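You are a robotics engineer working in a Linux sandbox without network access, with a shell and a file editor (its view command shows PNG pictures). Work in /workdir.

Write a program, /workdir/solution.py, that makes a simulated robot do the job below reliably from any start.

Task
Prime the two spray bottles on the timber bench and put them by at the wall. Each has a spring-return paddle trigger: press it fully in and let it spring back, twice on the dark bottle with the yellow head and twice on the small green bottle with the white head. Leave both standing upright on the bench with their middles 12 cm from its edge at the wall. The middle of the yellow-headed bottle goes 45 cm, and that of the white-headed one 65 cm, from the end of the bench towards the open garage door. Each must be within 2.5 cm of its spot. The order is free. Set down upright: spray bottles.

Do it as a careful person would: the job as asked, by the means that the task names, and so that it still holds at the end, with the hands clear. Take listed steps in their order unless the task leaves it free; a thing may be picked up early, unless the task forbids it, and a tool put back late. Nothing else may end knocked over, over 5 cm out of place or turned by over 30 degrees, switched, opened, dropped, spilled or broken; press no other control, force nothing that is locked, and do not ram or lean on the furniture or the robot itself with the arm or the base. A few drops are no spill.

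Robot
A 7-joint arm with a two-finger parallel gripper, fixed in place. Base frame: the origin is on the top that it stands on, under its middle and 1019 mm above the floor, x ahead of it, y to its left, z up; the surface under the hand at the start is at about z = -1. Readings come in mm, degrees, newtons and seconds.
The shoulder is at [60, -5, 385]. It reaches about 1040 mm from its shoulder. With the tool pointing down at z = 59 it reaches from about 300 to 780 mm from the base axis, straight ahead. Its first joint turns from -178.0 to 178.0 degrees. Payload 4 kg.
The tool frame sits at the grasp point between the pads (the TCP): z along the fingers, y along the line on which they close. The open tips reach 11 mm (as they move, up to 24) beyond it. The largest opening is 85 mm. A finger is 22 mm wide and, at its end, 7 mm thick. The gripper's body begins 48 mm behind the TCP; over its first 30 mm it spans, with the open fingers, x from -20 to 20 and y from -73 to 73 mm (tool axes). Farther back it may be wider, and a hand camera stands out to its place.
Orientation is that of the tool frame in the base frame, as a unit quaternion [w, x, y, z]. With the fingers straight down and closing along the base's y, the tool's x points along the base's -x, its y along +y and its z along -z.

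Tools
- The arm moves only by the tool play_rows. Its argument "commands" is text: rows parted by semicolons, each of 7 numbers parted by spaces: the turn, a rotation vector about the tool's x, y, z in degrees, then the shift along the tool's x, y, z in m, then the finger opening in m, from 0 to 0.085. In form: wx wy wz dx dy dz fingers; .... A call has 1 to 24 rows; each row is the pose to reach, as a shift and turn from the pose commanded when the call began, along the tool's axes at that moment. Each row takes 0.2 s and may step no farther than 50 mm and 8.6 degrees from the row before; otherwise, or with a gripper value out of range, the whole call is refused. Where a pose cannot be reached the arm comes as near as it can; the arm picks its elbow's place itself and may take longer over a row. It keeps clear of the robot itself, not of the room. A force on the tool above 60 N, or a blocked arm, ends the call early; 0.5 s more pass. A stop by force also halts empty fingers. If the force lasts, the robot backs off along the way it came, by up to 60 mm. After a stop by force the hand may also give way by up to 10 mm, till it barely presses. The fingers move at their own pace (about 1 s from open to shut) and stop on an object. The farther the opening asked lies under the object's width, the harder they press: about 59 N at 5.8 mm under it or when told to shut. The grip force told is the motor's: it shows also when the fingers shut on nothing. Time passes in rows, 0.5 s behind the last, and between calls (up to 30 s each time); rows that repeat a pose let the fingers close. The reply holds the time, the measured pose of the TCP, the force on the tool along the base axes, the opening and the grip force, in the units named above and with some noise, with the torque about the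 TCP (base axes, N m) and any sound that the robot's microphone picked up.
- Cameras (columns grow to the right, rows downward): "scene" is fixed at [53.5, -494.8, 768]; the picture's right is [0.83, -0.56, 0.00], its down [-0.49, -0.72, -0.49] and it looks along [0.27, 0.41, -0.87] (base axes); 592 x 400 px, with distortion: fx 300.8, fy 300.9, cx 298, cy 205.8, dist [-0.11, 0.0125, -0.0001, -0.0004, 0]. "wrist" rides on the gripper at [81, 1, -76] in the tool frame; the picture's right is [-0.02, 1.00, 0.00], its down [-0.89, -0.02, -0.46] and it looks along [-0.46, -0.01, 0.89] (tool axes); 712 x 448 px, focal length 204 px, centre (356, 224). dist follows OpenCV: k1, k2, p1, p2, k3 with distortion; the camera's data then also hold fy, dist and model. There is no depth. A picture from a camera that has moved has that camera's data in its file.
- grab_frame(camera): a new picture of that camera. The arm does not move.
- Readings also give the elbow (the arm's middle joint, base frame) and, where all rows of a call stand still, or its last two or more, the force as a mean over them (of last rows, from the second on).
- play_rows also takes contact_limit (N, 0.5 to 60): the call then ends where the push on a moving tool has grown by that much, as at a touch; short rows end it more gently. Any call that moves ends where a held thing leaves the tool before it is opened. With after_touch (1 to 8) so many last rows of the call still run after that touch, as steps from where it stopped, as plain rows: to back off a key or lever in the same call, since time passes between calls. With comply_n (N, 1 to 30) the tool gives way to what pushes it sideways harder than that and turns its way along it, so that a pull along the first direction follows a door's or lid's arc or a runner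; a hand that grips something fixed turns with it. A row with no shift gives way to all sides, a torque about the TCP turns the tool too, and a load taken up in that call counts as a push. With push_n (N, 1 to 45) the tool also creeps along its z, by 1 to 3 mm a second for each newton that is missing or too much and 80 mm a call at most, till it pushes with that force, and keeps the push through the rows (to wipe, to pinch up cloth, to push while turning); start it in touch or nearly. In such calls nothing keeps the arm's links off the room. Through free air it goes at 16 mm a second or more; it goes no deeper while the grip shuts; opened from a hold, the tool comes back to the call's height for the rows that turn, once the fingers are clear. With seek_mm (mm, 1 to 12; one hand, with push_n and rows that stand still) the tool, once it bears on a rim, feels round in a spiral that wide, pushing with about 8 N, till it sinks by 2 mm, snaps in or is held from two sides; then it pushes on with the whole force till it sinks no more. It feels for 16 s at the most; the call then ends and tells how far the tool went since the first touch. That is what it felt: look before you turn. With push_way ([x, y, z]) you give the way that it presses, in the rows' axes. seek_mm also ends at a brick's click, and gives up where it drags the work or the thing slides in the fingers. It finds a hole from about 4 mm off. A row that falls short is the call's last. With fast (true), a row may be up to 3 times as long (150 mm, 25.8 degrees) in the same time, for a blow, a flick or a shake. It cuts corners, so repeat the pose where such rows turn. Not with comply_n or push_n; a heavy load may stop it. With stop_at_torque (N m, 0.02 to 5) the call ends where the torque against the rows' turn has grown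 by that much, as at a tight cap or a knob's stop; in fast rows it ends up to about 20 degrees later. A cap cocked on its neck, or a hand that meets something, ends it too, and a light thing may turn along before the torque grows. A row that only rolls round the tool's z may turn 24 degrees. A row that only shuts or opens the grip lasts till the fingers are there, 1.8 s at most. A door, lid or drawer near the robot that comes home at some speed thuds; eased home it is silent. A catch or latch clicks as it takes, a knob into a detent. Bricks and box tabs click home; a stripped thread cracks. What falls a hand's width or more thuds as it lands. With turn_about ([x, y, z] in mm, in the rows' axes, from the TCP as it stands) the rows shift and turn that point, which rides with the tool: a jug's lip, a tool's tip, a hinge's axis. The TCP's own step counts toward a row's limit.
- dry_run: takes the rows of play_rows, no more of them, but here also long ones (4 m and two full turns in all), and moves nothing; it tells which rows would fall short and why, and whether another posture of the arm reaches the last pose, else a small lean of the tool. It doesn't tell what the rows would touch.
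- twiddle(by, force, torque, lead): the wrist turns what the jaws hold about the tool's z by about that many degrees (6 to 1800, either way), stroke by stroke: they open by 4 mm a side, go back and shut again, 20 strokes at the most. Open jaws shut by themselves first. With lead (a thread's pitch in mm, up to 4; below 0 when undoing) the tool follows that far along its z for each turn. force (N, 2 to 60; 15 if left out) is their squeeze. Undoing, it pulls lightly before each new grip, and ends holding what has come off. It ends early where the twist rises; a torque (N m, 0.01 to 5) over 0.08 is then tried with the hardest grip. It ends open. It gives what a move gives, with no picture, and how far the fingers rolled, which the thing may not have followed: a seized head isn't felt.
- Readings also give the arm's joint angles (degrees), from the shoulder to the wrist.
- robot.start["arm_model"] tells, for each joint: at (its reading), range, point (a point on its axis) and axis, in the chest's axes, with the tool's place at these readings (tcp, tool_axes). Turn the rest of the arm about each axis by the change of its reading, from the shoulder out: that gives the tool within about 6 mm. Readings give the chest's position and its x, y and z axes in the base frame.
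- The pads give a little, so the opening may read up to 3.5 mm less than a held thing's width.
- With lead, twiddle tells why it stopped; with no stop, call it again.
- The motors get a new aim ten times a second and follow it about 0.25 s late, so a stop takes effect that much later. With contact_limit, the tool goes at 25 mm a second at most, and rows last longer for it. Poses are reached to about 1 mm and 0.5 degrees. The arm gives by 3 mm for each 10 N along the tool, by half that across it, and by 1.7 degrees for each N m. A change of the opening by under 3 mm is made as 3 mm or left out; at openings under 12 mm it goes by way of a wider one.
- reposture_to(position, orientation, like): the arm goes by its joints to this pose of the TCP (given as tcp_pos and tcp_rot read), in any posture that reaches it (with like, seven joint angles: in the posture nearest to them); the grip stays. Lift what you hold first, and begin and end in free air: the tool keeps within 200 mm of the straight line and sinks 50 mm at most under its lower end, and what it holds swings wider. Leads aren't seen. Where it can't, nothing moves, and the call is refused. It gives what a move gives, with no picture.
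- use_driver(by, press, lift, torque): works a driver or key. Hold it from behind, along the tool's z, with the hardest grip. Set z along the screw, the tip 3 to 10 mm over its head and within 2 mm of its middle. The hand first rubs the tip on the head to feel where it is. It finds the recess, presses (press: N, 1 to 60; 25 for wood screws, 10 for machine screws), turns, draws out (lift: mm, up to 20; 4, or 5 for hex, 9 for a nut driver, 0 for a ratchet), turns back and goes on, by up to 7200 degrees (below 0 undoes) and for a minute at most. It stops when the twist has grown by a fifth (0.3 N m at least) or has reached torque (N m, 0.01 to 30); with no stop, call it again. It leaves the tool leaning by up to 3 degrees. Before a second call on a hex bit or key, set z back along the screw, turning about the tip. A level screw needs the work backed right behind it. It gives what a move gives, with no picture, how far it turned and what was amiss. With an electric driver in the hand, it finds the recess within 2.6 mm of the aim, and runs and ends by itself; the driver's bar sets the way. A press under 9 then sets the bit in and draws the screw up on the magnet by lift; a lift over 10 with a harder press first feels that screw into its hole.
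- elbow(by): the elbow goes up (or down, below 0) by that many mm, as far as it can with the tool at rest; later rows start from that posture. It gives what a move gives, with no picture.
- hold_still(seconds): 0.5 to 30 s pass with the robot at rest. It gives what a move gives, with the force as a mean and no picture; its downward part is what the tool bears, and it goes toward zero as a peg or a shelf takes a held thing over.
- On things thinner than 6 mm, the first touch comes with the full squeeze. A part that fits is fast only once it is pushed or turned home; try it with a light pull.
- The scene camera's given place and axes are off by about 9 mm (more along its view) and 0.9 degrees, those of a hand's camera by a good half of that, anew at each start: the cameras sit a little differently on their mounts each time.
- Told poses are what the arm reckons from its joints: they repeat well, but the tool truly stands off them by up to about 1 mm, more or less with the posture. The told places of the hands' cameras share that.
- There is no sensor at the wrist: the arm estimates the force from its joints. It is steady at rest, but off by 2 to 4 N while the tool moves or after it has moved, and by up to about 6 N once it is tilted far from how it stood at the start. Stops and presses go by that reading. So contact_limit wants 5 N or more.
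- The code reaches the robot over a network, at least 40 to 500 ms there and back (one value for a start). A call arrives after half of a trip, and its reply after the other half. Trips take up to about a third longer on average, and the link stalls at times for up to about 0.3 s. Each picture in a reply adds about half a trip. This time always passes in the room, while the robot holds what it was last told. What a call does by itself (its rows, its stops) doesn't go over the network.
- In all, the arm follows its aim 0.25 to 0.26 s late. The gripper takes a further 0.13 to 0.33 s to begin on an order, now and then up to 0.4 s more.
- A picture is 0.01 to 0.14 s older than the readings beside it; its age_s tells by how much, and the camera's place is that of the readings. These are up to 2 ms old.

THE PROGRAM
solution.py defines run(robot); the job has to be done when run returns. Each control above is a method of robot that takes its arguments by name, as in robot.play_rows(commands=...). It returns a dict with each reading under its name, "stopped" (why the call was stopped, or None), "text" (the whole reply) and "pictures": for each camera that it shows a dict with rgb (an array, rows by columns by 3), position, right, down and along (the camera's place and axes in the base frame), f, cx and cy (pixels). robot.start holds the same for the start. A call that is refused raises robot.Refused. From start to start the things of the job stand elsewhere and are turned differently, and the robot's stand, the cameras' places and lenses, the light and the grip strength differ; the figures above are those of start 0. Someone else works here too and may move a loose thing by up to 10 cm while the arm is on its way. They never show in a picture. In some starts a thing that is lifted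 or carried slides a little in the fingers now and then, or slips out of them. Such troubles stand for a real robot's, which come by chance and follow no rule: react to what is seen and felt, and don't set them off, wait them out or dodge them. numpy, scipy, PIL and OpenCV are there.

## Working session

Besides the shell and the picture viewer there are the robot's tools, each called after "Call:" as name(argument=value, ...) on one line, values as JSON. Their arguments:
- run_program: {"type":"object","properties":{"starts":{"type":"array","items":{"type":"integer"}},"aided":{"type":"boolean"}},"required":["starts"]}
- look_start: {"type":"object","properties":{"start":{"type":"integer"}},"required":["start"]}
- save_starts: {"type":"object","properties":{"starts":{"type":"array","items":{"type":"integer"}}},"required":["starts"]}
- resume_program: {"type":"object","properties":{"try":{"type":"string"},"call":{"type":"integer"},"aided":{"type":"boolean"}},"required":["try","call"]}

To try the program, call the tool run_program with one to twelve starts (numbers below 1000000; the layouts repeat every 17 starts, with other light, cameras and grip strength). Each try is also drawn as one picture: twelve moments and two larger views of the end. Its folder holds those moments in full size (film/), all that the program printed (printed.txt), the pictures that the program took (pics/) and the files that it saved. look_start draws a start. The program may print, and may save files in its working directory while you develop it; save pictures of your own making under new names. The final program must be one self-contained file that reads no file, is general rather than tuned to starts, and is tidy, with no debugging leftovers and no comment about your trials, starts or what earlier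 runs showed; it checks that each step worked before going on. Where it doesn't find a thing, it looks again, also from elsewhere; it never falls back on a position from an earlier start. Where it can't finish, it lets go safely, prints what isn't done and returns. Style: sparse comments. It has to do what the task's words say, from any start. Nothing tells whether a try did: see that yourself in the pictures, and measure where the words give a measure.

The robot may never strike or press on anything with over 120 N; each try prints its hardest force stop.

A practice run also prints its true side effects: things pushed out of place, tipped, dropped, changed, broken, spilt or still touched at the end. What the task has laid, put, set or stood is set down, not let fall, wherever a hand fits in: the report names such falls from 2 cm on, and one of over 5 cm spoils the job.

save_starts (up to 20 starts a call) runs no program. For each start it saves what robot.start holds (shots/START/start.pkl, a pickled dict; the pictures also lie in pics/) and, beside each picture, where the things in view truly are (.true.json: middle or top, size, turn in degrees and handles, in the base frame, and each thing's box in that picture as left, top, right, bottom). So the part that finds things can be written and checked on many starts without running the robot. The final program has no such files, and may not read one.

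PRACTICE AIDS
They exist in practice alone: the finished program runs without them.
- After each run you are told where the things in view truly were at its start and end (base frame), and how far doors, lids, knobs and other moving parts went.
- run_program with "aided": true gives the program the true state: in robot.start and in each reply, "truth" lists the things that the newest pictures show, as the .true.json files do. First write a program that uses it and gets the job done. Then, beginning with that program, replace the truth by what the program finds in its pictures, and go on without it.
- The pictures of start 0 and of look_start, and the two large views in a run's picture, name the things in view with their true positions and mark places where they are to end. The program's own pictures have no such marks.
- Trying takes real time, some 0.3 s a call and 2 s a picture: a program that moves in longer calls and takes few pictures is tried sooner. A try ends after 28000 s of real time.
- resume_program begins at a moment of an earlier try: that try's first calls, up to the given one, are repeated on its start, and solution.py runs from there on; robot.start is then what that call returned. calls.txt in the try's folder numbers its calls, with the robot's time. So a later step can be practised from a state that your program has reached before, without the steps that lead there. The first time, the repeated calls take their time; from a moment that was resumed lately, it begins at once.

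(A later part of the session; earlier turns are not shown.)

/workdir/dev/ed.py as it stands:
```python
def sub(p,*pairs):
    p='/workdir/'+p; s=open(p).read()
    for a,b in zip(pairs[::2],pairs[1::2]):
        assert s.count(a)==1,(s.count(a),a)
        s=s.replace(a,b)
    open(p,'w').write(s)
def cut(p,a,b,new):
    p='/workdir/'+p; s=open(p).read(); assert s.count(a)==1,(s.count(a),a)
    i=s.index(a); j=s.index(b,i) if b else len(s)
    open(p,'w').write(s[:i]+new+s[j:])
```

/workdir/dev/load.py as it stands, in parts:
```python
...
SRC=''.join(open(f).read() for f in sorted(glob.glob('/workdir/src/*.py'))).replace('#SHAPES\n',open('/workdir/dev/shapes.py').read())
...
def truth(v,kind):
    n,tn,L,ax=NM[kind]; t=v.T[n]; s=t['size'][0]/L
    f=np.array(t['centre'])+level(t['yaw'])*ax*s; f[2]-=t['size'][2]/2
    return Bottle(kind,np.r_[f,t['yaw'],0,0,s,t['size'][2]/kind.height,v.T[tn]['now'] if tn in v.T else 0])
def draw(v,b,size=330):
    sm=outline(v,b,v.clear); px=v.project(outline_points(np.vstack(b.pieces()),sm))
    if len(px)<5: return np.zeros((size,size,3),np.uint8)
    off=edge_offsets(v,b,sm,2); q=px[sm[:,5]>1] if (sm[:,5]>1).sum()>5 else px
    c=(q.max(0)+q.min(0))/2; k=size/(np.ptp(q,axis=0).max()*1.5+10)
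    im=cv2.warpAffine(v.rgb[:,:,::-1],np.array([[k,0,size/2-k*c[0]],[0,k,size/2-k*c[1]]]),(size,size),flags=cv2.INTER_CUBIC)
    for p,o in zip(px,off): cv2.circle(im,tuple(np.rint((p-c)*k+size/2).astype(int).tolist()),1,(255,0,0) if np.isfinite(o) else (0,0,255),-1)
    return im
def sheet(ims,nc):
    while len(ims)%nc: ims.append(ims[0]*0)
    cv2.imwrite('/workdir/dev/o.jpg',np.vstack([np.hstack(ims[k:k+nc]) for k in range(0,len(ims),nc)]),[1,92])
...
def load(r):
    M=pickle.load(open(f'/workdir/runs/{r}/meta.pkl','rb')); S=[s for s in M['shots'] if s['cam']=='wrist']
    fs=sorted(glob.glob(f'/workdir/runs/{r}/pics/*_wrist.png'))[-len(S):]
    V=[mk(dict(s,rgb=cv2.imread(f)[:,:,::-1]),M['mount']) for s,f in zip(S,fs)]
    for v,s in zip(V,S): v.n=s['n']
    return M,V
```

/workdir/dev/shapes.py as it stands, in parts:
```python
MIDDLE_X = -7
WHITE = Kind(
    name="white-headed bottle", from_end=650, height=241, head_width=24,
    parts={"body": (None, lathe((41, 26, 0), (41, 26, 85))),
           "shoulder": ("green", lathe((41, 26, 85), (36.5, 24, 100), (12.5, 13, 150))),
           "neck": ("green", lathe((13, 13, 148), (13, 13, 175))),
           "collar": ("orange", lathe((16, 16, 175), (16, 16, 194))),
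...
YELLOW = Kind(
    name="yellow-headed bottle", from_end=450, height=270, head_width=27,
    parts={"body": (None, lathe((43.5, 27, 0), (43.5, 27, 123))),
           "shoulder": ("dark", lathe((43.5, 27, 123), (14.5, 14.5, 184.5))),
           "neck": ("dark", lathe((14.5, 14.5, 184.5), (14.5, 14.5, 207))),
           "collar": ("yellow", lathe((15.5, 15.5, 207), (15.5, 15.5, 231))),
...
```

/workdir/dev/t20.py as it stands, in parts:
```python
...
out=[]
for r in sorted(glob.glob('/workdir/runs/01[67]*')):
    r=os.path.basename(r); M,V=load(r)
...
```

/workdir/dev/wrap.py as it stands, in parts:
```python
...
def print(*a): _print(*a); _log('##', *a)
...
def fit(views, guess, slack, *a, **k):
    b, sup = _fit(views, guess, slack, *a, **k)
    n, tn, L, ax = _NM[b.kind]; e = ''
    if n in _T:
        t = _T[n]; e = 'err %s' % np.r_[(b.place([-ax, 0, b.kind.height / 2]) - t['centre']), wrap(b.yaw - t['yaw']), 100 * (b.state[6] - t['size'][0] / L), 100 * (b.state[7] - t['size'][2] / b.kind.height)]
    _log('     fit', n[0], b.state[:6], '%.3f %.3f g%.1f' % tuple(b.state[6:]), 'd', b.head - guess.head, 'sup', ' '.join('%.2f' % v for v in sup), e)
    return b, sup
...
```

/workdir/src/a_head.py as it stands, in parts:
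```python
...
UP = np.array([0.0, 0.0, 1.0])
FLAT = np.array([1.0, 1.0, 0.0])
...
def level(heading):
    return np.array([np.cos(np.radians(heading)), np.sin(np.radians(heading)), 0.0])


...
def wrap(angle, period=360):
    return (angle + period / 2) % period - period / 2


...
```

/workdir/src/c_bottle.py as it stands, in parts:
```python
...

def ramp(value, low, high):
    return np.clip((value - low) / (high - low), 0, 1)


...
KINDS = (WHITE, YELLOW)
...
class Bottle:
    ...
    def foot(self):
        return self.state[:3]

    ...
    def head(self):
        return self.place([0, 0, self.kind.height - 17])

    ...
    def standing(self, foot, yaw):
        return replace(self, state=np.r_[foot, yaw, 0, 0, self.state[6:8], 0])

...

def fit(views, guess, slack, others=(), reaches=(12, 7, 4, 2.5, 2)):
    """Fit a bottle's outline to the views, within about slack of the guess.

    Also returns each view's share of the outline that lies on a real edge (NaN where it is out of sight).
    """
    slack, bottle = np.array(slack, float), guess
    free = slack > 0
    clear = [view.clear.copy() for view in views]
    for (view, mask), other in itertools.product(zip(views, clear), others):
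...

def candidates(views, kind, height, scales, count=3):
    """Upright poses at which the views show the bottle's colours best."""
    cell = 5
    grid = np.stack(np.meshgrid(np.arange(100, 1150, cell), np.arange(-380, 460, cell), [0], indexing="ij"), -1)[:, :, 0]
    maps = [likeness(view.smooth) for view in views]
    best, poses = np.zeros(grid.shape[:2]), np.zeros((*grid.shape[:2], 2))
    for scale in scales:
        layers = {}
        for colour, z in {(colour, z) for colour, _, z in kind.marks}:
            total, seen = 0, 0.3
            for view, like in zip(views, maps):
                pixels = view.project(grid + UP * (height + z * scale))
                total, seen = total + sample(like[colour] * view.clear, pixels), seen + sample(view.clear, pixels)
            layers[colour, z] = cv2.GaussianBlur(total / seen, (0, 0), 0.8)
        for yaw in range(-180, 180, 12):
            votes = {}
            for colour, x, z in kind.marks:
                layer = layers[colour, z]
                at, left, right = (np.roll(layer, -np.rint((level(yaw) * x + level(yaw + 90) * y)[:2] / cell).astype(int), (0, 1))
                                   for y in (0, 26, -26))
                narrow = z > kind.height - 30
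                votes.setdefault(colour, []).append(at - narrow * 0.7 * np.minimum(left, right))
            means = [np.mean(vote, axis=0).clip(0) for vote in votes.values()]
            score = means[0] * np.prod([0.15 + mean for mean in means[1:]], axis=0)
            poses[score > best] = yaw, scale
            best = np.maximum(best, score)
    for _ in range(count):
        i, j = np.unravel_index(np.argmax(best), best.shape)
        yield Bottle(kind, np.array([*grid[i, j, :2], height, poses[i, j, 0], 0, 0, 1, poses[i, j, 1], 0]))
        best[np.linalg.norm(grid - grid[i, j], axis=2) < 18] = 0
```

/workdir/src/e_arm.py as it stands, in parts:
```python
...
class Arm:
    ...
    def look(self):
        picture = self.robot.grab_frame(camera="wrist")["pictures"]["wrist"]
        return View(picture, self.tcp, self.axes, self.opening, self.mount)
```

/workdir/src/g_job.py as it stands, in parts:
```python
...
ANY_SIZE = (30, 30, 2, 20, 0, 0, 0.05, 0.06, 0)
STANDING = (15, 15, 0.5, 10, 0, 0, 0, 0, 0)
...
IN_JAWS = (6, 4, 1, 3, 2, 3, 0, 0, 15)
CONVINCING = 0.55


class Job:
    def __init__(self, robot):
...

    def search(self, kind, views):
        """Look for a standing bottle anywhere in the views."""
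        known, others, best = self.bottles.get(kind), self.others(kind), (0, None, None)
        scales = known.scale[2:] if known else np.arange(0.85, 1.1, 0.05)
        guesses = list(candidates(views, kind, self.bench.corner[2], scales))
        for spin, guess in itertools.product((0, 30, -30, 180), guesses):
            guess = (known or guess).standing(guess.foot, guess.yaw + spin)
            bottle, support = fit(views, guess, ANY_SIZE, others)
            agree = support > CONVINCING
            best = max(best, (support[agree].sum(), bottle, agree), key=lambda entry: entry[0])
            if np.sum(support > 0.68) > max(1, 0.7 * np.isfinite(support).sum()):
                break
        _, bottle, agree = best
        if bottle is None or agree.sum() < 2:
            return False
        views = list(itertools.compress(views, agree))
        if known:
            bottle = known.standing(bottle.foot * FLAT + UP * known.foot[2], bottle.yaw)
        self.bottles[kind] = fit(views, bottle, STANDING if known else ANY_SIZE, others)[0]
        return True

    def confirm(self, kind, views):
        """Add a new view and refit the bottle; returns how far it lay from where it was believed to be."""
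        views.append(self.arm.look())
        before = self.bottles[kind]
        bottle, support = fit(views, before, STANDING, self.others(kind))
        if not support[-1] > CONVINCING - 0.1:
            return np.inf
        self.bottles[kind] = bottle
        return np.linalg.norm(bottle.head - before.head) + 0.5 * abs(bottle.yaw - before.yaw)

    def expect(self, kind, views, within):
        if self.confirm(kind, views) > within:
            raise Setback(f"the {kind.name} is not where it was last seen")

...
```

```bash
cd /workdir && grep "fit w" runs/020_start109/log.txt | head -14 | sed -E 's/ +/ /g' | cut -c1-200; cat > dev/t21.py <<'E'
exec(open('/workdir/dev/load.py').read())
M,V=load('020_start109'); V=V[:8]
h=M['bench'][0][2]; t=truth(V[-1],YELLOW); print(t.state, M['mount'])
for g in candidates(V,YELLOW,h,np.arange(0.85,1.1,0.05)):
    for spin in (0,180):
        b,s=fit(V,g.standing(g.foot,g.yaw+spin),ANY_SIZE); print(g.state[[0,1,3,7]],spin,b.state[[0,1,2,3,6,7]],s)
b,s=fit(V,t,ANY_SIZE); print(b.state,s)
sheet([draw(v,b) for v in V],4)
E
python3 dev/t21.py
```

```text
 fit w [ 674. 126.1 -1.5 -167.7 0. 0. ] 0.906 0.913 g0.0 d [-1. 1.1 3.5] sup 0.55 0.26 nan 0.46 0.23 0.23 0.33 0.57 err [ -0.4 -5.2 -8.3 -169.7 -9.4 -8.7]
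 fit w [686. 132.9 -1.3 2.3 0. 0. ] 1.015 0.885 g0.0 d [-4. -2.1 9.2] sup 0.44 0.27 nan 0.42 nan 0.88 0.22 0.43 err [ -4.8 -0.5 -11.9 0.3 1.5 -11.5]
 fit w [ 656.3 130.4 -1.6 -177.2 0. 0. ] 1.022 0.984 g0.0 d [ 1.3 5.4 -3.8] sup 0.21 0.56 nan 0.29 nan 0.61 0.41 0.34 err [ -16.9 -2.2 1.3 -179.2 2.2 -1.6]
 fit w [ 671.8 123.2 -1.5 -149. 0. 0. ] 1.006 0.910 g0.0 d [-3.2 -1.8 2.9] sup 0.48 0.14 nan 0.38 0.09 0.14 0.32 0.43 err [ -2.7 -5.3 -8.6 -151. 0.6 -9. ]
 fit w [681.2 129.7 -1.8 33.3 0. 0. ] 1.052 0.862 g0.0 d [-8.8 -5.3 2.9] sup 0.31 0.19 nan 0.22 nan 0.13 0.17 0.31 err [ -8.4 -8.3 -15.5 31.3 5.2 -13.8]
 fit w [ 658.1 123.7 -1.7 -149.4 0. 0. ] 1.001 1.009 g0.0 d [ 3.1 -1.3 2.4] sup nan 0.20 nan 0.16 nan 0.18 0.17 0.21 err [ -16.4 -4.9 4.5 -151.4 0.1 0.9]
 fit w [ 682. 131.3 -2.1 -187.2 0. 0. ] 0.977 0.869 g0.0 d [ 7. 6.3 -8.1] sup 0.39 0.23 nan 0.26 0.17 0.32 0.28 0.27 err [ 8.4 -2.8 -14.8 170.8 -2.3 -13.1]
 fit w [686. 132.8 -1.4 2.1 0. 0. ] 1.016 0.885 g0.0 d [-4. -2.2 9.2] sup 0.43 0.25 nan 0.42 nan 0.89 0.22 0.40 err [ -4.8 -0.5 -12. 0.1 1.6 -11.5]
 fit w [ 661.9 128. -1.6 -192.3 0. 0. ] 0.891 1.002 g0.0 d [6.9 3. 0.7] sup 0.19 0.34 nan 0.31 nan 0.25 0.34 0.37 err [-12.5 -6.7 3.6 165.7 -10.9 0.2]
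 fit w [685.8 132.9 -1.6 2.4 0. 0. ] 1.015 0.886 g0.0 d [10.8 7.9 -3.5] sup 0.36 0.28 nan 0.41 nan 0.82 0.20 0.40 err [ -5. -0.4 -12.1 0.4 1.5 -11.4]
 fit w [683.2 132.7 -1.5 190.3 0. 0. ] 0.991 0.886 g0.0 d [-6.8 -2.3 9.4] sup 0.67 0.43 nan 0.39 0.07 0.32 0.16 0.49 err [ 9.6 1.2 -11.9 -171.7 -0.9 -11.4]
 fit w [667.7 131.4 -1.9 2. 0. 0. ] 1.017 0.979 g0.0 d [12.7 6.4 -5.3] sup 0.26 0.44 0.00 0.26 nan 0.68 0.32 0.26 err [-23.1 -1.9 0.3 0. 1.7 -2.1]
 fit w [ 663. 132.3 -1.8 -179.1 0. 0. ] 1.012 0.959 g0.0 d [ 6.7 1.9 -6.6] sup 0.61 0.74 err [-10.2 -0.5 -2.3 178.9 1.2 -4.1]
 fit w [ 666.5 131.7 -1.8 -178. 0. 0. ] 1.012 0.959 g0.0 d [ 3.5 -0.6 -0. ] sup 0.76 err [ -6.8 -1. -2.4 -180. 1.2 -4.1]
[690.64 133.3   -5.     2.     0.     0.     1.     1.    -0.  ] [-0.74  2.6   6.05  0.33  0.01 -0.04]
[ 675.   125.  -168.     0.9] 0 [ 673.96  126.1    -1.53 -167.74    0.91    0.91] [0.55 0.26  nan 0.46 0.23 0.23 0.33 0.57]
[ 675.   125.  -168.     0.9] 180 [685.82 132.93  -1.65   2.4    1.01   0.89] [0.36 0.28  nan 0.41  nan 0.82 0.2  0.4 ]
[690.   135.    12.     0.85] 0 [685.98 132.86  -1.34   2.31   1.02   0.88] [0.44 0.27  nan 0.42  nan 0.88 0.22 0.43]
[690.   135.    12.     0.85] 180 [683.15 132.7   -1.52 190.26   0.99   0.89] [0.67 0.43  nan 0.39 0.07 0.32 0.16 0.49]
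[ 655.  125. -168.    1.] 0 [ 656.28  130.42   -1.65 -177.25    1.02    0.98] [0.21 0.56  nan 0.29  nan 0.61 0.41 0.34]
[ 655.  125. -168.    1.] 180 [667.65 131.39  -1.93   2.05   1.02   0.98] [0.26 0.44 0.   0.26  nan 0.68 0.32 0.26]
[690.48 132.46  -6.02   2.03   0.     0.     1.     1.    -0.  ] [0.91 0.91  nan 0.92 1.   0.91 0.95 0.79]
```

View /workdir/dev/o.jpg

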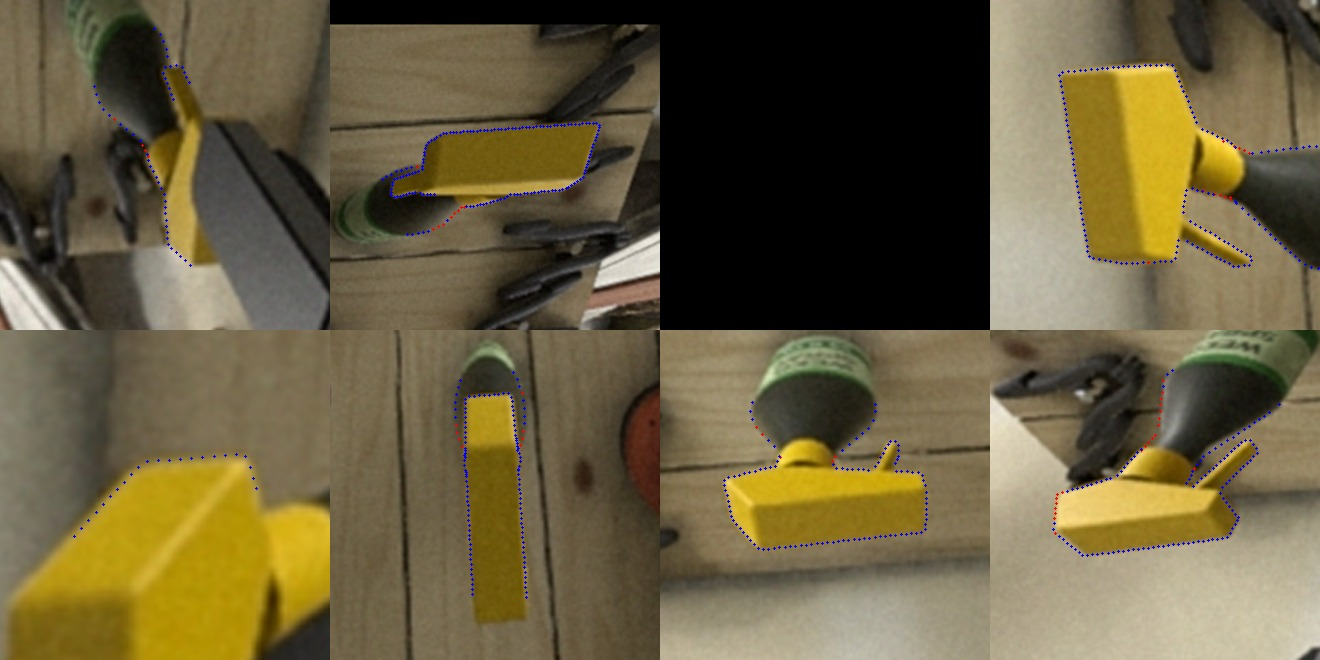

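```bash
cd /workdir && nproc && cat > dev/t22.py <<'E'
exec(open('/workdir/dev/load.py').read())
import os,inspect
from multiprocessing import Pool
cv2.setNumThreads(1)
i=SRC.index('def candidates'); C=SRC[i:SRC.index('MIDDLE_X = ')]
VAR={'base':C,'p2':C.replace('total / seen,','(total / seen) ** 2,'),'p3':C.replace('total / seen,','(total / seen) ** 3,'),'p5':C.replace('total / seen,','(total / seen) ** 5,'),
'p3s':C.replace('total / seen,','(total / seen) ** 3,').replace('0, 0.3','0, 0.1')}
F={}
for k,c in VAR.items(): exec(c); F[k]=candidates
def one(r):
    M,V=load(r); V=V[:8]; h=M['bench'][0][2]; out={}
    for kind in KINDS:
        t=truth(V[-1],kind)
        for k,f in F.items():
            gs=list(f(V,kind,h,np.arange(0.85,1.1,0.05)))
            out[kind.name[0],k]=[(np.linalg.norm(g.head-t.head),abs(wrap(g.yaw-t.yaw))) for g in gs]
    return out
R=[os.path.basename(r) for r in sorted(glob.glob('/workdir/runs/01[67]*')+glob.glob('/workdir/runs/020*'))]
with Pool(4) as p: O=p.map(one,R)
for key in O[0]:
    a=np.array([o[key] for o in O]); print(key,'first d',a[:,0,0].round().astype(int).tolist(),'yaw>20:',int((a[:,0,1]>20).sum()))
E
time python3 dev/t22.py
```

```text
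2
('w', 'base') first d [8, 12, 11, 19, 12, 12, 12, 7, 9, 13, 12, 13, 9, 11, 9, 12, 10, 7, 14, 12, 12, 8, 3] yaw>20: 0
('w', 'p2') first d [8, 12, 11, 19, 12, 12, 12, 7, 9, 13, 12, 13, 9, 11, 9, 12, 10, 7, 14, 12, 12, 8, 3] yaw>20: 0
('w', 'p3') first d [8, 12, 11, 19, 12, 12, 12, 7, 9, 13, 12, 13, 9, 11, 9, 12, 10, 7, 14, 12, 12, 8, 3] yaw>20: 0
('w', 'p5') first d [8, 12, 11, 19, 12, 12, 12, 7, 9, 13, 12, 13, 9, 11, 9, 12, 10, 7, 14, 12, 12, 8, 3] yaw>20: 0
('w', 'p3s') first d [8, 12, 11, 19, 12, 12, 12, 7, 9, 13, 12, 13, 9, 11, 9, 12, 10, 7, 14, 12, 12, 8, 3] yaw>20: 0
('y', 'base') first d [25, 14, 16, 22, 8, 12, 16, 22, 6, 4, 8, 10, 23, 19, 7, 8, 23, 6, 5, 11, 17, 28, 6] yaw>20: 5
('y', 'p2') first d [25, 14, 16, 22, 8, 12, 16, 22, 6, 4, 8, 10, 23, 19, 7, 8, 23, 6, 5, 11, 17, 28, 6] yaw>20: 5
('y', 'p3') first d [25, 14, 16, 22, 8, 12, 16, 22, 6, 4, 8, 10, 23, 19, 7, 8, 23, 6, 5, 11, 17, 28, 6] yaw>20: 5
('y', 'p5') first d [25, 14, 16, 22, 8, 12, 16, 22, 6, 4, 8, 10, 23, 19, 7, 8, 23, 6, 5, 11, 17, 28, 6] yaw>20: 5
('y', 'p3s') first d [25, 14, 16, 22, 8, 12, 16, 22, 6, 4, 8, 10, 23, 19, 7, 8, 23, 6, 5, 11, 17, 28, 6] yaw>20: 5
real	1m15.987s
user	2m28.939s
sys	0m1.582s
```

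```bash
cd /workdir && sed -i "s/SRC.index('MIDDLE_X = ')/SRC.index('# -----',i)/" dev/t22.py && time python3 dev/t22.py
```

```text
('w', 'base') first d [8, 12, 11, 19, 12, 12, 12, 7, 9, 13, 12, 13, 9, 11, 9, 12, 10, 7, 14, 12, 12, 8, 3] yaw>20: 0
('w', 'p2') first d [8, 12, 8, 19, 10, 12, 12, 7, 10, 5, 12, 13, 7, 9, 9, 6, 7, 7, 14, 8, 11, 8, 3] yaw>20: 0
('w', 'p3') first d [4, 678, 8, 16, 10, 12, 12, 3, 10, 5, 12, 13, 7, 9, 9, 6, 7, 7, 14, 8, 11, 8, 3] yaw>20: 1
('w', 'p5') first d [4, 678, 8, 16, 10, 12, 9, 686, 10, 5, 12, 17, 5, 9, 9, 6, 4, 7, 622, 8, 11, 6, 3] yaw>20: 3
('w', 'p3s') first d [4, 678, 8, 16, 10, 12, 12, 3, 10, 5, 12, 13, 7, 9, 9, 6, 7, 7, 14, 8, 11, 8, 3] yaw>20: 1
('y', 'base') first d [25, 14, 16, 22, 8, 12, 16, 22, 6, 4, 8, 10, 23, 19, 7, 8, 23, 6, 5, 11, 17, 28, 6] yaw>20: 5
('y', 'p2') first d [25, 15, 16, 17, 8, 44, 16, 22, 6, 12, 11, 10, 5, 19, 7, 9, 23, 6, 9, 11, 29, 16, 6] yaw>20: 4
('y', 'p3') first d [9, 19, 20, 17, 8, 44, 16, 22, 6, 12, 11, 10, 5, 19, 7, 11, 6, 18, 9, 11, 29, 16, 16] yaw>20: 3
('y', 'p5') first d [9, 19, 20, 17, 8, 53, 16, 22, 6, 12, 11, 10, 5, 19, 7, 11, 6, 18, 9, 11, 15, 20, 16] yaw>20: 2
('y', 'p3s') first d [9, 19, 20, 17, 8, 20, 16, 22, 6, 12, 11, 10, 5, 19, 7, 11, 6, 18, 9, 11, 29, 16, 16] yaw>20: 3
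real	1m18.008s
user	2m32.914s
sys	0m1.004s
```

```bash
cd /workdir && cat > dev/t22.py <<'E'
exec(open('/workdir/dev/load.py').read())
import os,inspect
from multiprocessing import Pool
cv2.setNumThreads(1)
i=SRC.index('def candidates'); C=SRC[i:SRC.index('# -----',i)]
MK={YELLOW:(("yellow",-54,254),("yellow",-34,254),("yellow",-12,262),("yellow",14,262),("yellow",29,243),("yellow",0,218),("yellow",-42,218),("yellow",-48,200),
 ("dark",0,185),("dark",-20,145),("dark",20,145)),
 WHITE:(("white",-38,234),("white",-15,234),("white",18,231),("white",31,213),("white",0,213),("orange",-52,231),("orange",0,184),("orange",-42,184),("green",0,135),("green",-24,95),("green",24,95))}
C1=C.replace('0.7 * np.minimum(left, right)','0.7 * np.minimum(left, right) ** 3')
C2=C1.replace('kind.marks','MK[kind]')
C3=C.replace('kind.marks','MK[kind]')
C4=C2.replace('total / seen,','(total / seen) ** 2,')
VAR={'cube':(C1,.05),'marks':(C3,.05),'both':(C2,.05),'fine':(C2,.025),'sq':(C4,.05)}
F={}
for k,(c,s) in VAR.items(): exec(c); F[k]=candidates,s
def one(r):
    M,V=load(r); V=V[:8]; h=M['bench'][0][2]; out={}
    for kind in KINDS:
        t=truth(V[-1],kind)
        for k,(f,s) in F.items():
            gs=list(f(V,kind,h,np.arange(0.85,1.1,s)))
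            out[kind.name[0],k]=[(np.linalg.norm(g.head-t.head),abs(wrap(g.yaw-t.yaw))) for g in gs]
    return out
R=[os.path.basename(r) for r in sorted(glob.glob('/workdir/runs/01[67]*')+glob.glob('/workdir/runs/020*'))]
with Pool(2) as p: O=p.map(one,R)
for key in O[0]:
    a=np.array([o[key] for o in O]); print(key,'first d',a[:,0,0].round().astype(int).tolist(),'yaw>20:',int((a[:,0,1]>20).sum()))
E
time python3 dev/t22.py
```

```text
('w', 'cube') first d [8, 12, 11, 19, 12, 12, 12, 7, 18, 13, 12, 13, 7, 11, 9, 12, 7, 15, 14, 12, 12, 8, 3] yaw>20: 0
('w', 'marks') first d [8, 7, 11, 13, 12, 7, 6, 13, 18, 13, 11, 13, 9, 11, 13, 12, 10, 7, 10, 7, 6, 8, 3] yaw>20: 0
('w', 'both') first d [8, 7, 11, 21, 12, 7, 12, 13, 18, 20, 11, 13, 9, 11, 13, 20, 10, 7, 10, 12, 6, 8, 14] yaw>20: 0
('w', 'fine') first d [8, 7, 11, 12, 16, 7, 10, 13, 18, 20, 7, 14, 9, 11, 10, 20, 10, 7, 13, 10, 6, 8, 8] yaw>20: 0
('w', 'sq') first d [4, 8, 8, 24, 10, 7, 9, 3, 9, 5, 11, 13, 7, 6, 9, 6, 7, 7, 14, 12, 11, 8, 3] yaw>20: 0
('y', 'cube') first d [9, 12, 20, 13, 5, 12, 15, 30, 6, 11, 11, 17, 23, 23, 4, 9, 23, 6, 7, 11, 7, 16, 4] yaw>20: 5
('y', 'marks') first d [6, 2, 17, 14, 16, 21, 12, 22, 6, 4, 8, 16, 23, 16, 2, 5, 23, 19, 5, 21, 4, 22, 3] yaw>20: 13
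('y', 'both') first d [6, 8, 39, 14, 14, 17, 17, 22, 22, 11, 9, 17, 18, 38, 15, 17, 18, 19, 19, 21, 14, 10, 3] yaw>20: 15
('y', 'fine') first d [6, 8, 39, 16, 14, 16, 17, 23, 17, 11, 9, 17, 18, 38, 15, 17, 18, 16, 19, 21, 8, 18, 9] yaw>20: 16
('y', 'sq') first d [6, 8, 17, 17, 14, 17, 17, 18, 6, 11, 9, 17, 18, 17, 15, 11, 23, 14, 19, 17, 14, 18, 16] yaw>20: 13
real	2m21.014s
user	4m29.533s
sys	0m0.590s
```

```bash
cd /workdir && cat > dev/t23.py <<'E'
exec(open('/workdir/dev/load.py').read())
import os,inspect
from multiprocessing import Pool
cv2.setNumThreads(1)
def one(r):
    M,V=load(r); V=V[:8]; h=M['bench'][0][2]; out=r
    for kind in KINDS:
        t=truth(V[-1],kind); gs=list(candidates(V,kind,h,np.arange(0.85,1.1,0.05))); out+=' | '+kind.name[0]
        for reaches in ((12,7,4,2.5,2),(24,18,12,7,4,2.5,2)):
            out+=' '
            for spin in (0,180):
                for g in gs:
                    g2=g.standing(g.foot-level(g.yaw)*22*(spin>0),g.yaw+spin)
                    b,s=fit(V,g2,ANY_SIZE,reaches=reaches)
                    ok=np.linalg.norm(b.head-t.head)<4 and abs(wrap(b.yaw-t.yaw))<4
                    acc=np.sum(s>0.68)>max(1,0.7*np.isfinite(s).sum())
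                    out+=('O' if acc else 'o') if ok else ('X' if acc else str(int(np.sum(s>.55))))
                out+=','
    return out
R=[os.path.basename(r) for r in sorted(glob.glob('/workdir/runs/01[67]*')+glob.glob('/workdir/runs/020*'))]
with Pool(2) as p: print('\n'.join(p.map(one,R)))
E
time python3 dev/t23.py
```

```text
016_start10 | w OOO,110, OOO,222, | y 1Oo,100, 0OO,O11,
016_start12 | w O2O,020, OOO,111, | y O0O,000, O0O,000,
016_start14 | w OO1,000, OOO,110, | y o11,000, O0O,000,
016_start15 | w O00,000, O00,0OO, | y 1O0,000, OO0,000,
016_start16 | w OOO,102, OOO,122, | y OO0,000, OO0,001,
016_start3 | w OOO,110, OOO,111, | y o0o,000, o1o,000,
016_start6 | w OOo,212, OOO,212, | y OO0,00O, OO0,00O,
016_start7 | w Ooo,000, OOO,011, | y O10,00O, OO2,20O,
016_start9 | w OOO,101, OOO,111, | y oo0,00o, oo0,11o,
017_start101 | w OOO,102, OOO,112, | y O00,1O0, O00,0OO,
017_start102 | w O12,000, OOO,100, | y OO0,100, OO0,111,
017_start103 | w 210,000, OOO,110, | y OO0,000, OO0,000,
017_start104 | w OO0,000, OOO,110, | y 3O3,O2O, 2O3,O3O,
017_start14 | w OO2,100, OOO,111, | y 310,000, O00,000,
017_start16 | w OOO,102, OOO,112, | y OO0,000, OO0,000,
020_start101 | w OOO,102, OOO,122, | y O00,0O0, O00,0O0,
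020_start104 | w OO0,100, OOO,220, | y 3O3,O3O, 2O2,O3O,
020_start105 | w OOO,120, OOO,222, | y OO0,000, OO0,111,
020_start106 | w OOO,013, OOO,232, | y O00,1O0, O00,1OO,
020_start107 | w OOO,000, OOO,223, | y O0O,0O0, O0O,0O0,
020_start108 | w OOO,202, OOO,111, | y O02,000, O02,10O,
020_start109 | w Oo0,100, OO0,120, | y 112,11O, 2O1,O2O,
020_start110 | w OO0,100, OOO,110, | y OO0,100, OO0,110,
real	2m12.245s
user	4m16.572s
sys	0m0.614s
```

```bash
cd /workdir && cat > dev/t24.py <<'E'
exec(open('/workdir/dev/load.py').read())
import os
ims=[]
for r in [os.path.basename(r) for r in sorted(glob.glob('/workdir/runs/01[67]*')+glob.glob('/workdir/runs/020*'))]:
    M,V=load(r); V=V[:8]; s=r
    for kind in KINDS:
        b,sup=fit(V,truth(V[-1],kind),ANY_SIZE); s+=' | '+' '.join('%2.0f'%min(99,x*100) if x==x else '--' for x in sup)
        if kind is YELLOW and r in('016_start3','016_start9','020_start110'): ims+=[draw(V[k],b) for k in np.argsort(np.nan_to_num(sup,nan=9))[:4]]
    print(s)
sheet(ims,4)
E
python3 dev/t24.py
```

```text
016_start10 | 88 95 95 96 -- -- 92 97 | 58 89 -- 93 85 88 90 82
016_start12 | 92 85 87 90 -- -- -- 87 | 58 88 -- 90 92 95 84 76
016_start14 | 81 89 94 83 -- -- 83 93 | 98 -- -- 80 95 -- 74 76
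016_start15 | -- -- 84 -- -- -- 88 79 | -- -- -- 81 94 92 73 70
016_start16 | 95 95 97 96 -- -- 92 98 | 63 89 -- 89 94 97 88 83
016_start3 | 89 95 93 95 -- -- 90 83 | -- 47 -- 76 92 99 79 63
016_start6 | 86 92 97 86 -- -- 95 94 | 66 84 -- 93 94 89 88 70
016_start7 | 97 81 93 89 -- -- 87 96 | -- 92 -- 90 -- 91 96 68
016_start9 | 84 92 94 94 -- -- 95 94 | 47 65 -- 82 94 91 80 58
017_start101 | 89 84 95 91 -- -- 92 95 | 71 95 -- 80 92 96 84 79
017_start102 | 96 97 75 95 -- -- 91 95 | 74 83 -- 86 92 80 91 83
017_start103 | 89 93 87 96 -- -- 87 93 | 83 86 -- 88 -- 66 90 81
017_start104 | 95 83 92 84 -- -- 77 86 | 67 89 -- 86 93 99 95 62
017_start14 | 80 91 92 83 -- -- 84 92 | 95 -- -- 84 94 -- 76 79
017_start16 | 92 91 95 94 -- -- 94 97 | 62 88 -- 90 95 95 85 80
020_start101 | 89 87 95 92 -- -- 91 94 | 68 96 -- 80 95 93 83 80
020_start104 | 94 85 92 85 -- -- 88 89 | 67 88 -- 85 98 99 92 67
020_start105 | 93 77 96 98 -- -- 95 93 | -- 76 -- 88 96 99 81 75
020_start106 | 88 93 95 96 -- 93 96 94 | 80 91 -- 92 99 82 96 92
020_start107 | 86 88 81 79 -- -- 72 94 | 73 78 -- 87 96 84 91 61
020_start108 | 92 95 98 82 -- -- 96 99 | -- 94 -- 89 90 80 84 81
020_start109 | 97 78 85 88 -- -- 68 96 | 91 91 -- 92 99 91 95 79
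020_start110 | 78 95 96 92 -- -- 88 95 | 79 92 -- 88 98 86 86 80
```

View /workdir/dev/o.jpg

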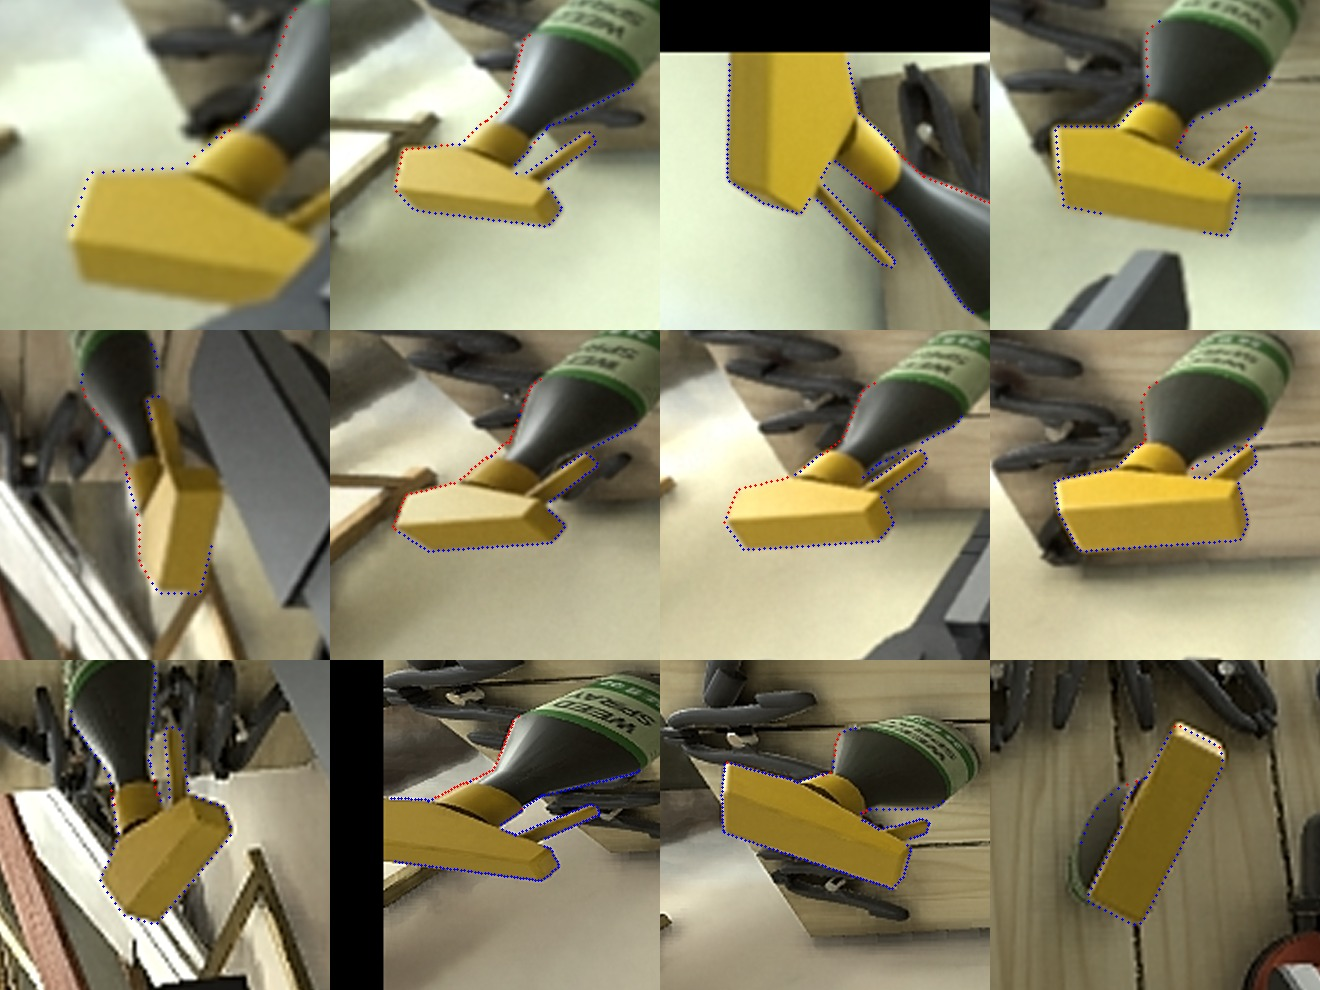

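```bash
cd /workdir && python3 - <<'E'
exec(open('dev/ed.py').read())
cut('src/g_job.py','    def search(self','    def expect(self','''    def search(self, kind, views):
        """Look for a standing bottle anywhere in the views; most of those that show it have to agree."""
        known, others, fits = self.bottles.get(kind), self.others(kind), []
        guesses = list(candidates(views, kind, self.bench.corner[2]))
        for (spin, shift), guess in itertools.product(VARIATIONS, guesses):
            guess = guess.standing(guess.foot + level(guess.yaw) * shift, guess.yaw + spin)
            bottle, support = fit(views, guess, ANY_SIZE, others, (24, 18, *REACHES))
            agree = support > CONVINCING
            if agree.sum() >= max(2, 0.6 * np.isfinite(support).sum()):
                fits.append((support[agree].sum(), bottle, agree))
                if np.nanmean(support) > 0.72:
                    break
        if not fits:
            return False
        _, bottle, agree = max(fits, key=lambda entry: entry[0])
        same_size = known and abs(bottle.head[2] - known.head[2]) < 5
        if same_size:
            bottle = known.standing(bottle.foot * FLAT + UP * known.foot[2], bottle.yaw)
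        views = list(itertools.compress(views, agree))
        self.bottles[kind] = fit(views, bottle, STANDING if same_size else ANY_SIZE, others)[0]
        return True

    def confirm(self, kind, views):
        """Add a new view and refit the bottle; returns how far it lay from where it was believed to be."""
        views.append(self.arm.look())
        before = self.bottles[kind]
        bottle, support = fit(views, before, STANDING, self.others(kind))
        if np.isnan(support[-1]) or np.nanmin(support) < CONVINCING - 0.1:
            return np.inf
        self.bottles[kind] = bottle
        return np.linalg.norm(bottle.head - before.head) + 0.5 * abs(bottle.yaw - before.yaw)

''')
sub('src/g_job.py','CONVINCING = 0.55\n','CONVINCING = 0.55\n# Turns and lengthwise shifts of a coarse guess that are worth a fit\nVARIATIONS = ((0, 0), (180, -22), (0, 22), (0, -22), (35, 0), (-35, 0))\n')
sub('src/c_bottle.py','reaches=(12, 7, 4, 2.5, 2)','reaches=REACHES','def ramp(','REACHES = (12, 7, 4, 2.5, 2)  # how far from the outline each round of a fit looks for edges\n\n\ndef ramp(',
 'height, scales, count=3','height, count=3','for scale in scales:','for scale in np.arange(0.85, 1.1, 0.05):',
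 'GaussianBlur(total / seen,','GaussianBlur((total / seen) ** 1.5,')
E
grep -A1 "haul/hangs" runs/020_start*/log.txt | grep -v '^--' | paste - - | sed -E 's/runs\/020_start([0-9]+)\/log.txt.([0-9]+) pic [0-9]+ haul\/hangs/\1 \2/; s/\[[0-9 -]*\] y-?[0-9]+//g; s/runs\S+//; s/g-?0(\.0)?//g; s/ +/ /g; s/ [01]\.[0-9]{3}//g' | awk 'NR%2==1 || /^109/' | cut -c1-170
```

```text
101 28 s t0 z12 w t0 z-3 	 fit s [530.5 -16.6 9.7 4.4 -0.2 -1.2] d [-1.1 -0. 4.4] sup 0.85 err [ 0.5 -0.1 -3.9 -0.6 0.4 -0.8]
101 32 s t0 z11 w t0 z-3 	 fit s [500. 57.7 8.3 5.1 0.1 -0.8] d [-1.2 -0.1 3.1] sup 0.78 err [-0.2 -0.4 -4.2 0.1 0.4 -0.8]
101 36 s t0 z11 w t0 z-3 	 fit s [472.2 132.3 8.7 4.8 0.1 -1.1] d [-1.4 -0.1 3.4] sup 0.77 err [ 0.3 0.1 -3.9 -0.2 0.4 -0.8]
101 40 s t1 z10 w t0 z-3 	 fit s [442.1 204.3 8.3 4.3 -0.1 -0.6] d [-1.1 -0.1 3.1] sup 0.86 err [ 0.3 0.9 -3.2 -0.7 0.4 -0.8]
101 58 s t0 z-3 w t0 z11 	 fit w [749.5 135.1 9.9 -14.3 0.2 0.7] d [ 0.8 -0.2 6.1] sup 0.92 err [ 0.1 -0.7 -1.8 -0.3 0.5 -0.2]
101 62 s t0 z-3 w t0 z5 	 fit w [695.8 176.4 5.6 -10.5 0.1 0.2] d [0.2 0. 1.8] sup 0.90 err [-0.8 -1.3 -0.2 0.5 0.5 -0.2]
101 66 s t0 z-3 w t0 z6 	 fit w [640.4 219.5 3. -7.4 0.1 0.1] d [ 0.1 0.2 -0.7] sup 0.92 err [-0.3 -0.7 -3.7 -0.4 0.5 -0.2]
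104 30 s t0 z7 w t0 z-7 	 fit s [529.9 -56.2 4.7 0.6 -0.2 -0. ] d [-0.2 0.5 5.4] sup 0.87 err [-1.6 -1. -2.8 -0.4 0.2 -0.4]
104 34 s t0 z7 w t0 z-7 	 fit s [515.2 12.4 4.7 0.6 -0.2 -0.6] d [-0.5 0.1 5.4] sup 0.87 err [-0.5 -0.4 -2.9 -0.4 0.2 -0.4]
104 38 s t0 z7 w t0 z-7 	 fit s [497.1 82.4 4.6 0.5 -0.1 -0.3] d [-0.6 0.2 5.3] sup 0.76 err [-0.9 -0.5 -2.9 -0.5 0.2 -0.4]
104 42 s t0 z8 w t0 z-7 	 fit s [480. 152.3 4. 0.5 -0. -0.2] d [-0.5 0.1 4.8] sup 0.78 err [-0.9 0.2 -4.5 -0.5 0.2 -0.4]
104 60 s t0 z-7 w t0 z8 	 fit w [793.6 81.7 2.9 -0.1 0.1 -0.1] d [-0.8 0.1 5.5] sup 0.89 err [ 0.1 -0.5 -4.6 -0.1 0.1 0.4]
104 64 s t0 z-7 w t0 z7 	 fit w [746. 123. 0.8 0.1 0. -0.4] d [-0.8 -0. 3.3] sup 0.88 err [ 1. -1.1 -5.8 0.1 0.1 0.4]
104 68 s t0 z-7 w t0 z8 	 fit w [696.2 166.7 0.4 0. 0.1 -0.2] d [-0.9 -0. 3. ] sup 0.89 err [ 0.5 -0.6 -7.1 0. 0.1 0.4]
105 28 s t0 z-9 w t0 z-9 	 fit s [586.3 76.5 1.6 7.3 0. -0.9] d [-1.4 -0.8 3.3] sup 0.96 err [ 0.1 -0.8 9. 0.3 -0. -0.8]
105 32 s t0 z6 w t0 z-9 	 fit s [540.6 131.5 1.5 7.3 -0.1 -1.9] d [-2.1 -0.2 3.1] sup 0.91 err [ 2.4 -0.9 -5.3 0.3 -0. -0.8]
105 36 s t0 z5 w t0 z-9 	 fit s [487. 187.1 1.4 7.1 0.2 -0.8] d [-1.6 -0.7 3.1] sup 0.96 err [ 0.9 -0.5 -4.1 0.1 -0. -0.8]
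105 40 s t0 z5 w t0 z-9 	 fit s [437.9 241.1 1.8 8.1 0.1 -0.8] d [-1.7 -1.2 3.5] sup 0.96 err [ 0.9 -1.5 -4.8 1.1 -0. -0.8]
105 58 s t0 z-9 w t0 z-9 	 fit w [770.2 203.1 -3.2 -10. 0.2 0.3] d [ 0.3 -0.5 1.2] sup 0.88 err [-33.4 15. 6.3 3. 0.5 0.7]
105 62 s t0 z-9 w t0 z5 	 fit w [702.9 232.9 -4.8 -8.4 -0.1 -0. ] d [-0.3 0.1 -0.3] sup 0.81 err [ 1.6 0.3 -9.4 -0.4 0.5 0.7]
105 66 s t0 z-9 w t0 z5 	 fit w [633.8 263.1 -4. -3.9 0.1 0.3] d [ 0.8 -0.4 0.4] sup 1.00 err [ 0.2 0.2 -8.6 2.1 0.5 0.7]
106 30 s t0 z9 w t0 z-4 	 fit s [538.1 64.3 9. 0.1 -0.3 1.3] d [-0.6 -0.1 5.5] sup 0.80 err [-2.6 -1.2 -1. 0.1 0.6 -0.6]
106 34 s t0 z10 w t0 z-4 	 fit s [486.8 114.1 9.7 0.3 0. 1.9] d [ 0.1 -0.6 6.2] sup 0.86 err [-2.8 -1. -1.2 0.3 0.6 -0.6]
106 38 s t0 z10 w t0 z-4 	 fit s [439.7 163.2 9.8 0.1 -0.2 1.5] d [-0.4 0.2 6.3] sup 0.86 err [-2.6 -0.5 -1.2 0.1 0.6 -0.6]
106 56 s t0 z-4 w t0 z-4 	 fit w [721.6 107.9 9.2 -26.3 0.2 -0.4] d [0. 0.2 7.2] sup 0.94 err [ 1.1 0.6 13.9 -0.3 0. 0.2]
106 60 s t0 z-4 w t0 z11 	 fit w [671.6 149.7 9.6 -19.2 0.4 -0.3] d [-0.4 0. 7.7] sup 0.94 err [ 0.9 0.7 -1.7 -0.2 0. 0.2]
106 64 s t0 z-4 w t0 z11 	 fit w [622.6 187.3 10. -11.8 -0.1 -0.6] d [-0.3 -0.4 8. ] sup 0.95 err [ 1.2 -0.5 -0.3 0.2 0. 0.2]
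107 30 s t1 z7 w t0 z-6 	 fit s [469.5 -63.3 7.2 -5.4 -0.7 1.3] d [-0. 0.2 5. ] sup 0.87 err [-1.9 -0.4 -1. -0.4 -0. -0.7]
107 34 s t1 z7 w t0 z-6 	 fit s [472.4 14.7 6.7 -5.4 -0.8 1.6] d [-0.1 -0.1 4.4] sup 0.84 err [-2.5 -0.2 -1.5 -0.4 -0. -0.7]
107 38 s t1 z7 w t0 z-6 	 fit s [477. 94.5 6.5 -5.3 -0.6 1.3] d [0. 0.2 4.2] sup 0.81 err [-2.5 0.1 -1.7 -0.3 -0. -0.7]
107 42 s t1 z7 w t0 z-6 	 fit s [481. 173.5 6.8 -5.2 -0.4 1.2] d [ 0.2 -0.7 4.6] sup 0.78 err [-1.7 0.8 -1.4 -0.2 -0. -0.7]
107 60 s t0 z-6 w t0 z7 	 fit w [757.2 74. 5.3 -15.5 0. 0.2] d [0.2 0.2 5.3] sup 0.93 err [-0.3 -1. -1.9 0.5 -0.5 -0.2]
107 64 s t0 z-6 w t0 z7 	 fit w [708.9 126.7 -0.6 -15.7 -0.2 -0.1] d [ 0.2 0.3 -0.7] sup 0.81 err [-0.2 -0.6 -7.9 0.3 -0.5 -0.2]
108 28 s t0 z7 w t0 z-8 	 fit s [446. -17.6 6. -5. -0.6 -1.2] d [-0.3 0.4 4.4] sup 0.97 err [-0. 0.4 -2.2 -1. 0.3 -0.4]
108 32 s t0 z6 w t0 z-8 	 fit s [435.8 53.9 5.1 -5.1 -0.1 -0.7] d [-0.4 0.5 3.5] sup 0.93 err [-0.3 0.9 -2. -1.1 0.3 -0.4]
108 36 s t0 z6 w t0 z-8 	 fit s [427.5 122.5 5.5 -5.2 -0.1 -0.7] d [-0.3 0.4 3.9] sup 0.96 err [-0.6 0.7 -1.7 -1.2 0.3 -0.4]
108 40 s t0 z6 w t0 z-8 	 fit s [418.5 192.2 4.5 -4.5 -0. -0.6] d [-0.3 0.6 3. ] sup 0.94 err [-0.4 0. -2.6 -0.5 0.3 -0.4]
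108 58 s t0 z-8 w t0 z6 	 fit w [747.8 132.4 -0.6 -17.7 0. 0. ] d [0. 0. 0.] sup nan err [ 0.1 -0.1 -6.4 0.3 0.2 0.1]
108 62 s t0 z-8 w t0 z7 	 fit w [682.6 154.5 3.9 -17.6 0. -0.3] d [-0.1 0.1 4.6] sup nan err [-0.7 0.1 -2.9 -0.6 0.2 0.1]
108 66 s t0 z-8 w t0 z6 	 fit w [635.3 171.4 3.8 -16.9 0.1 -4.6] d [-0.7 0.5 3.6] sup nan err [ 7.9 -1.3 -4.1 -0.9 0.2 0.1]
109 28 s t0 z9 w t0 z-5 	 fit s [503. -67.2 7.9 3.3 -0.2 -0.8] d [-0.9 -0.7 3.9] sup 0.90 err [-0. -0.4 -2.3 0.3 0.4 -1.3]
109 30 s t0 z9 w t0 z-5 	 fit s [485.8 -30.3 9.3 3. 0.1 -0.6] d [-0.9 -0.3 5.3] sup 0.93 err [ 0.1 -1. -0.9 0. 0.4 -1.3]
109 32 s t0 z8 w t0 z-5 	 fit s [470.9 6.2 7.4 3.5 0.2 -0.9] d [-1.5 -0.5 3.3] sup 0.85 err [ 0.5 -0.9 -2.9 0.5 0.4 -1.3]
109 34 s t0 z9 w t0 z-5 	 fit s [451.9 41.4 8.3 3.1 0.1 -0.1] d [-0.9 -0.6 4.2] sup 0.82 err [-0.7 -1.2 -1.9 0.1 0.4 -1.3]
109 36 s t0 z9 w t0 z-5 	 fit s [437.8 79. 7.9 3.7 0.3 -0.7] d [-1.4 -0.8 3.8] sup 0.85 err [-0.1 -1.2 -2.4 0.7 0.4 -1.3]
109 38 s t0 z8 w t0 z-5 	 fit s [422.2 114.9 7.7 3.7 0.2 -0.9] d [-1.3 -0.4 3.7] sup 0.87 err [ 0. -1.2 -2.5 0.7 0.4 -1.3]
109 40 s t4 z-6 w t0 z-5 	 fit s [401.1 141.2 -3. 2.6 -2. 1.6] d [ 2.8 -0.6 -7.2] sup 0.87 err [-4.2 2.1 0. -0.4 0.4 -1.3]
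109 58 s t0 z9 w t0 z-5 	 fit s [410.7 136.5 8.1 3.2 -0.1 -0.9] d [-1.1 -0.3 4. ] sup 0.88 err [ 0.2 -0.9 -3.2 0.2 0.4 -1.3]
109 60 s t0 z9 w t0 z-5 	 fit s [395.3 164.6 9.4 3.6 -0.1 0.2] d [-0.7 -0.8 5.4] sup 0.96 err [-1.8 -0.8 -0.7 0.6 0.4 -1.3]
109 62 s t0 z9 w t0 z-5 	 fit s [382.4 194. 9.8 3.1 0. 0.3] d [-0.2 -0.5 5.8] sup 0.95 err [-1.4 -1.5 -0.3 0.1 0.4 -1.3]
109 64 s t0 z8 w t0 z-5 	 fit s [371.1 221.9 9.3 3.3 0.1 0.1] d [-0.7 -0.6 5.3] sup 0.93 err [-1.2 -0.7 -0.8 0.3 0.4 -1.3]
109 80 s t0 z-5 w t1 z8 	 fit w [ 660.6 132. 24.3 -179.1 -0.2 -1.5] d [ 1.1 0. 18.7] sup 0.78 err [ -8.2 -0.2 10.5 178.9 1.2 -4.1]
109 82 s t0 z-5 w t0 z7 	 fit w [ 636.1 158.8 22.9 -181. 0.1 -1.2] d [ 1.5 2.4 17.4] sup 0.85 err [ -8.5 0.7 10.2 178. 1.2 -4.1]
109 84 s t0 z-5 w t0 z7 	 fit w [ 607.6 182.8 23.3 -179.8 -0.1 -1.6] d [ 0.9 0.7 17.7] sup 0.85 err [ -9. 0.7 10.5 179.2 1.2 -4.1]
109 86 s t0 z-5 w t0 z7 	 fit w [ 580.5 208.2 23.2 -180.5 0. -1.5] d [ 0.7 1.4 17.6] sup 0.79 err [ -8.4 1.1 10.4 178.5 1.2 -4.1]
109 88 s t0 z-5 w t0 z8 	 fit w [ 554.8 233.2 23.3 -181.1 0.2 -1.2] d [ 0.6 2.3 17.7] sup 0.81 err [ -8.6 0.4 9.6 177.9 1.2 -4.1]
110 30 s t0 z11 w t0 z-3 	 fit s [554.6 28.4 6.2 -0.3 0.3 0.3] d [-1.2 0.4 5.4] sup 0.92 err [ 0.4 -0.1 -5.5 -0.3 0.7 0.2]
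110 34 s t0 z11 w t0 z-3 	 fit s [524.7 97.1 5.5 0.2 0.5 -0.8] d [-1.8 -0.3 4.6] sup 0.88 err [ 1.5 0.1 -6.5 0.2 0.7 0.2]
110 38 s t0 z11 w t0 z-3 	 fit s [490.5 165.5 5. -0.2 0.2 -0.4] d [-1.8 -0.1 4.2] sup 0.89 err [ 1.1 0.2 -6.8 -0.2 0.7 0.2]
110 56 s t0 z-3 w t0 z10 	 fit w [842.8 62.7 2.8 -21.5 0.2 -1. ] d [-1.4 -0.1 3.6] sup 0.61 err [ 3.6 -1.6 -6.1 0.5 -0. 1.3]
110 60 s t0 z-3 w t0 z10 	 fit w [785.4 107.6 2.7 -18.9 0. -0.4] d [-1.5 0.2 3.5] sup 0.75 err [ 3.4 -0.3 -6.2 0.1 -0. 1.3]
110 64 s t0 z-3 w t0 z10 	 fit w [730.1 151.9 1.6 -15.7 0. -0.3] d [-1.3 -0. 2.4] sup 0.75 err [ 3.1 -0.6 -7.2 0.3 -0. 1.3]
110 68 s t0 z-3 w t0 z10 	 fit w [675.1 196.1 3. -12.1 -0. -0.5] d [-1.1 0.2 3.8] sup 0.76 err [ 3.6 0.2 -5.9 -0.1 -0. 1.3]
```

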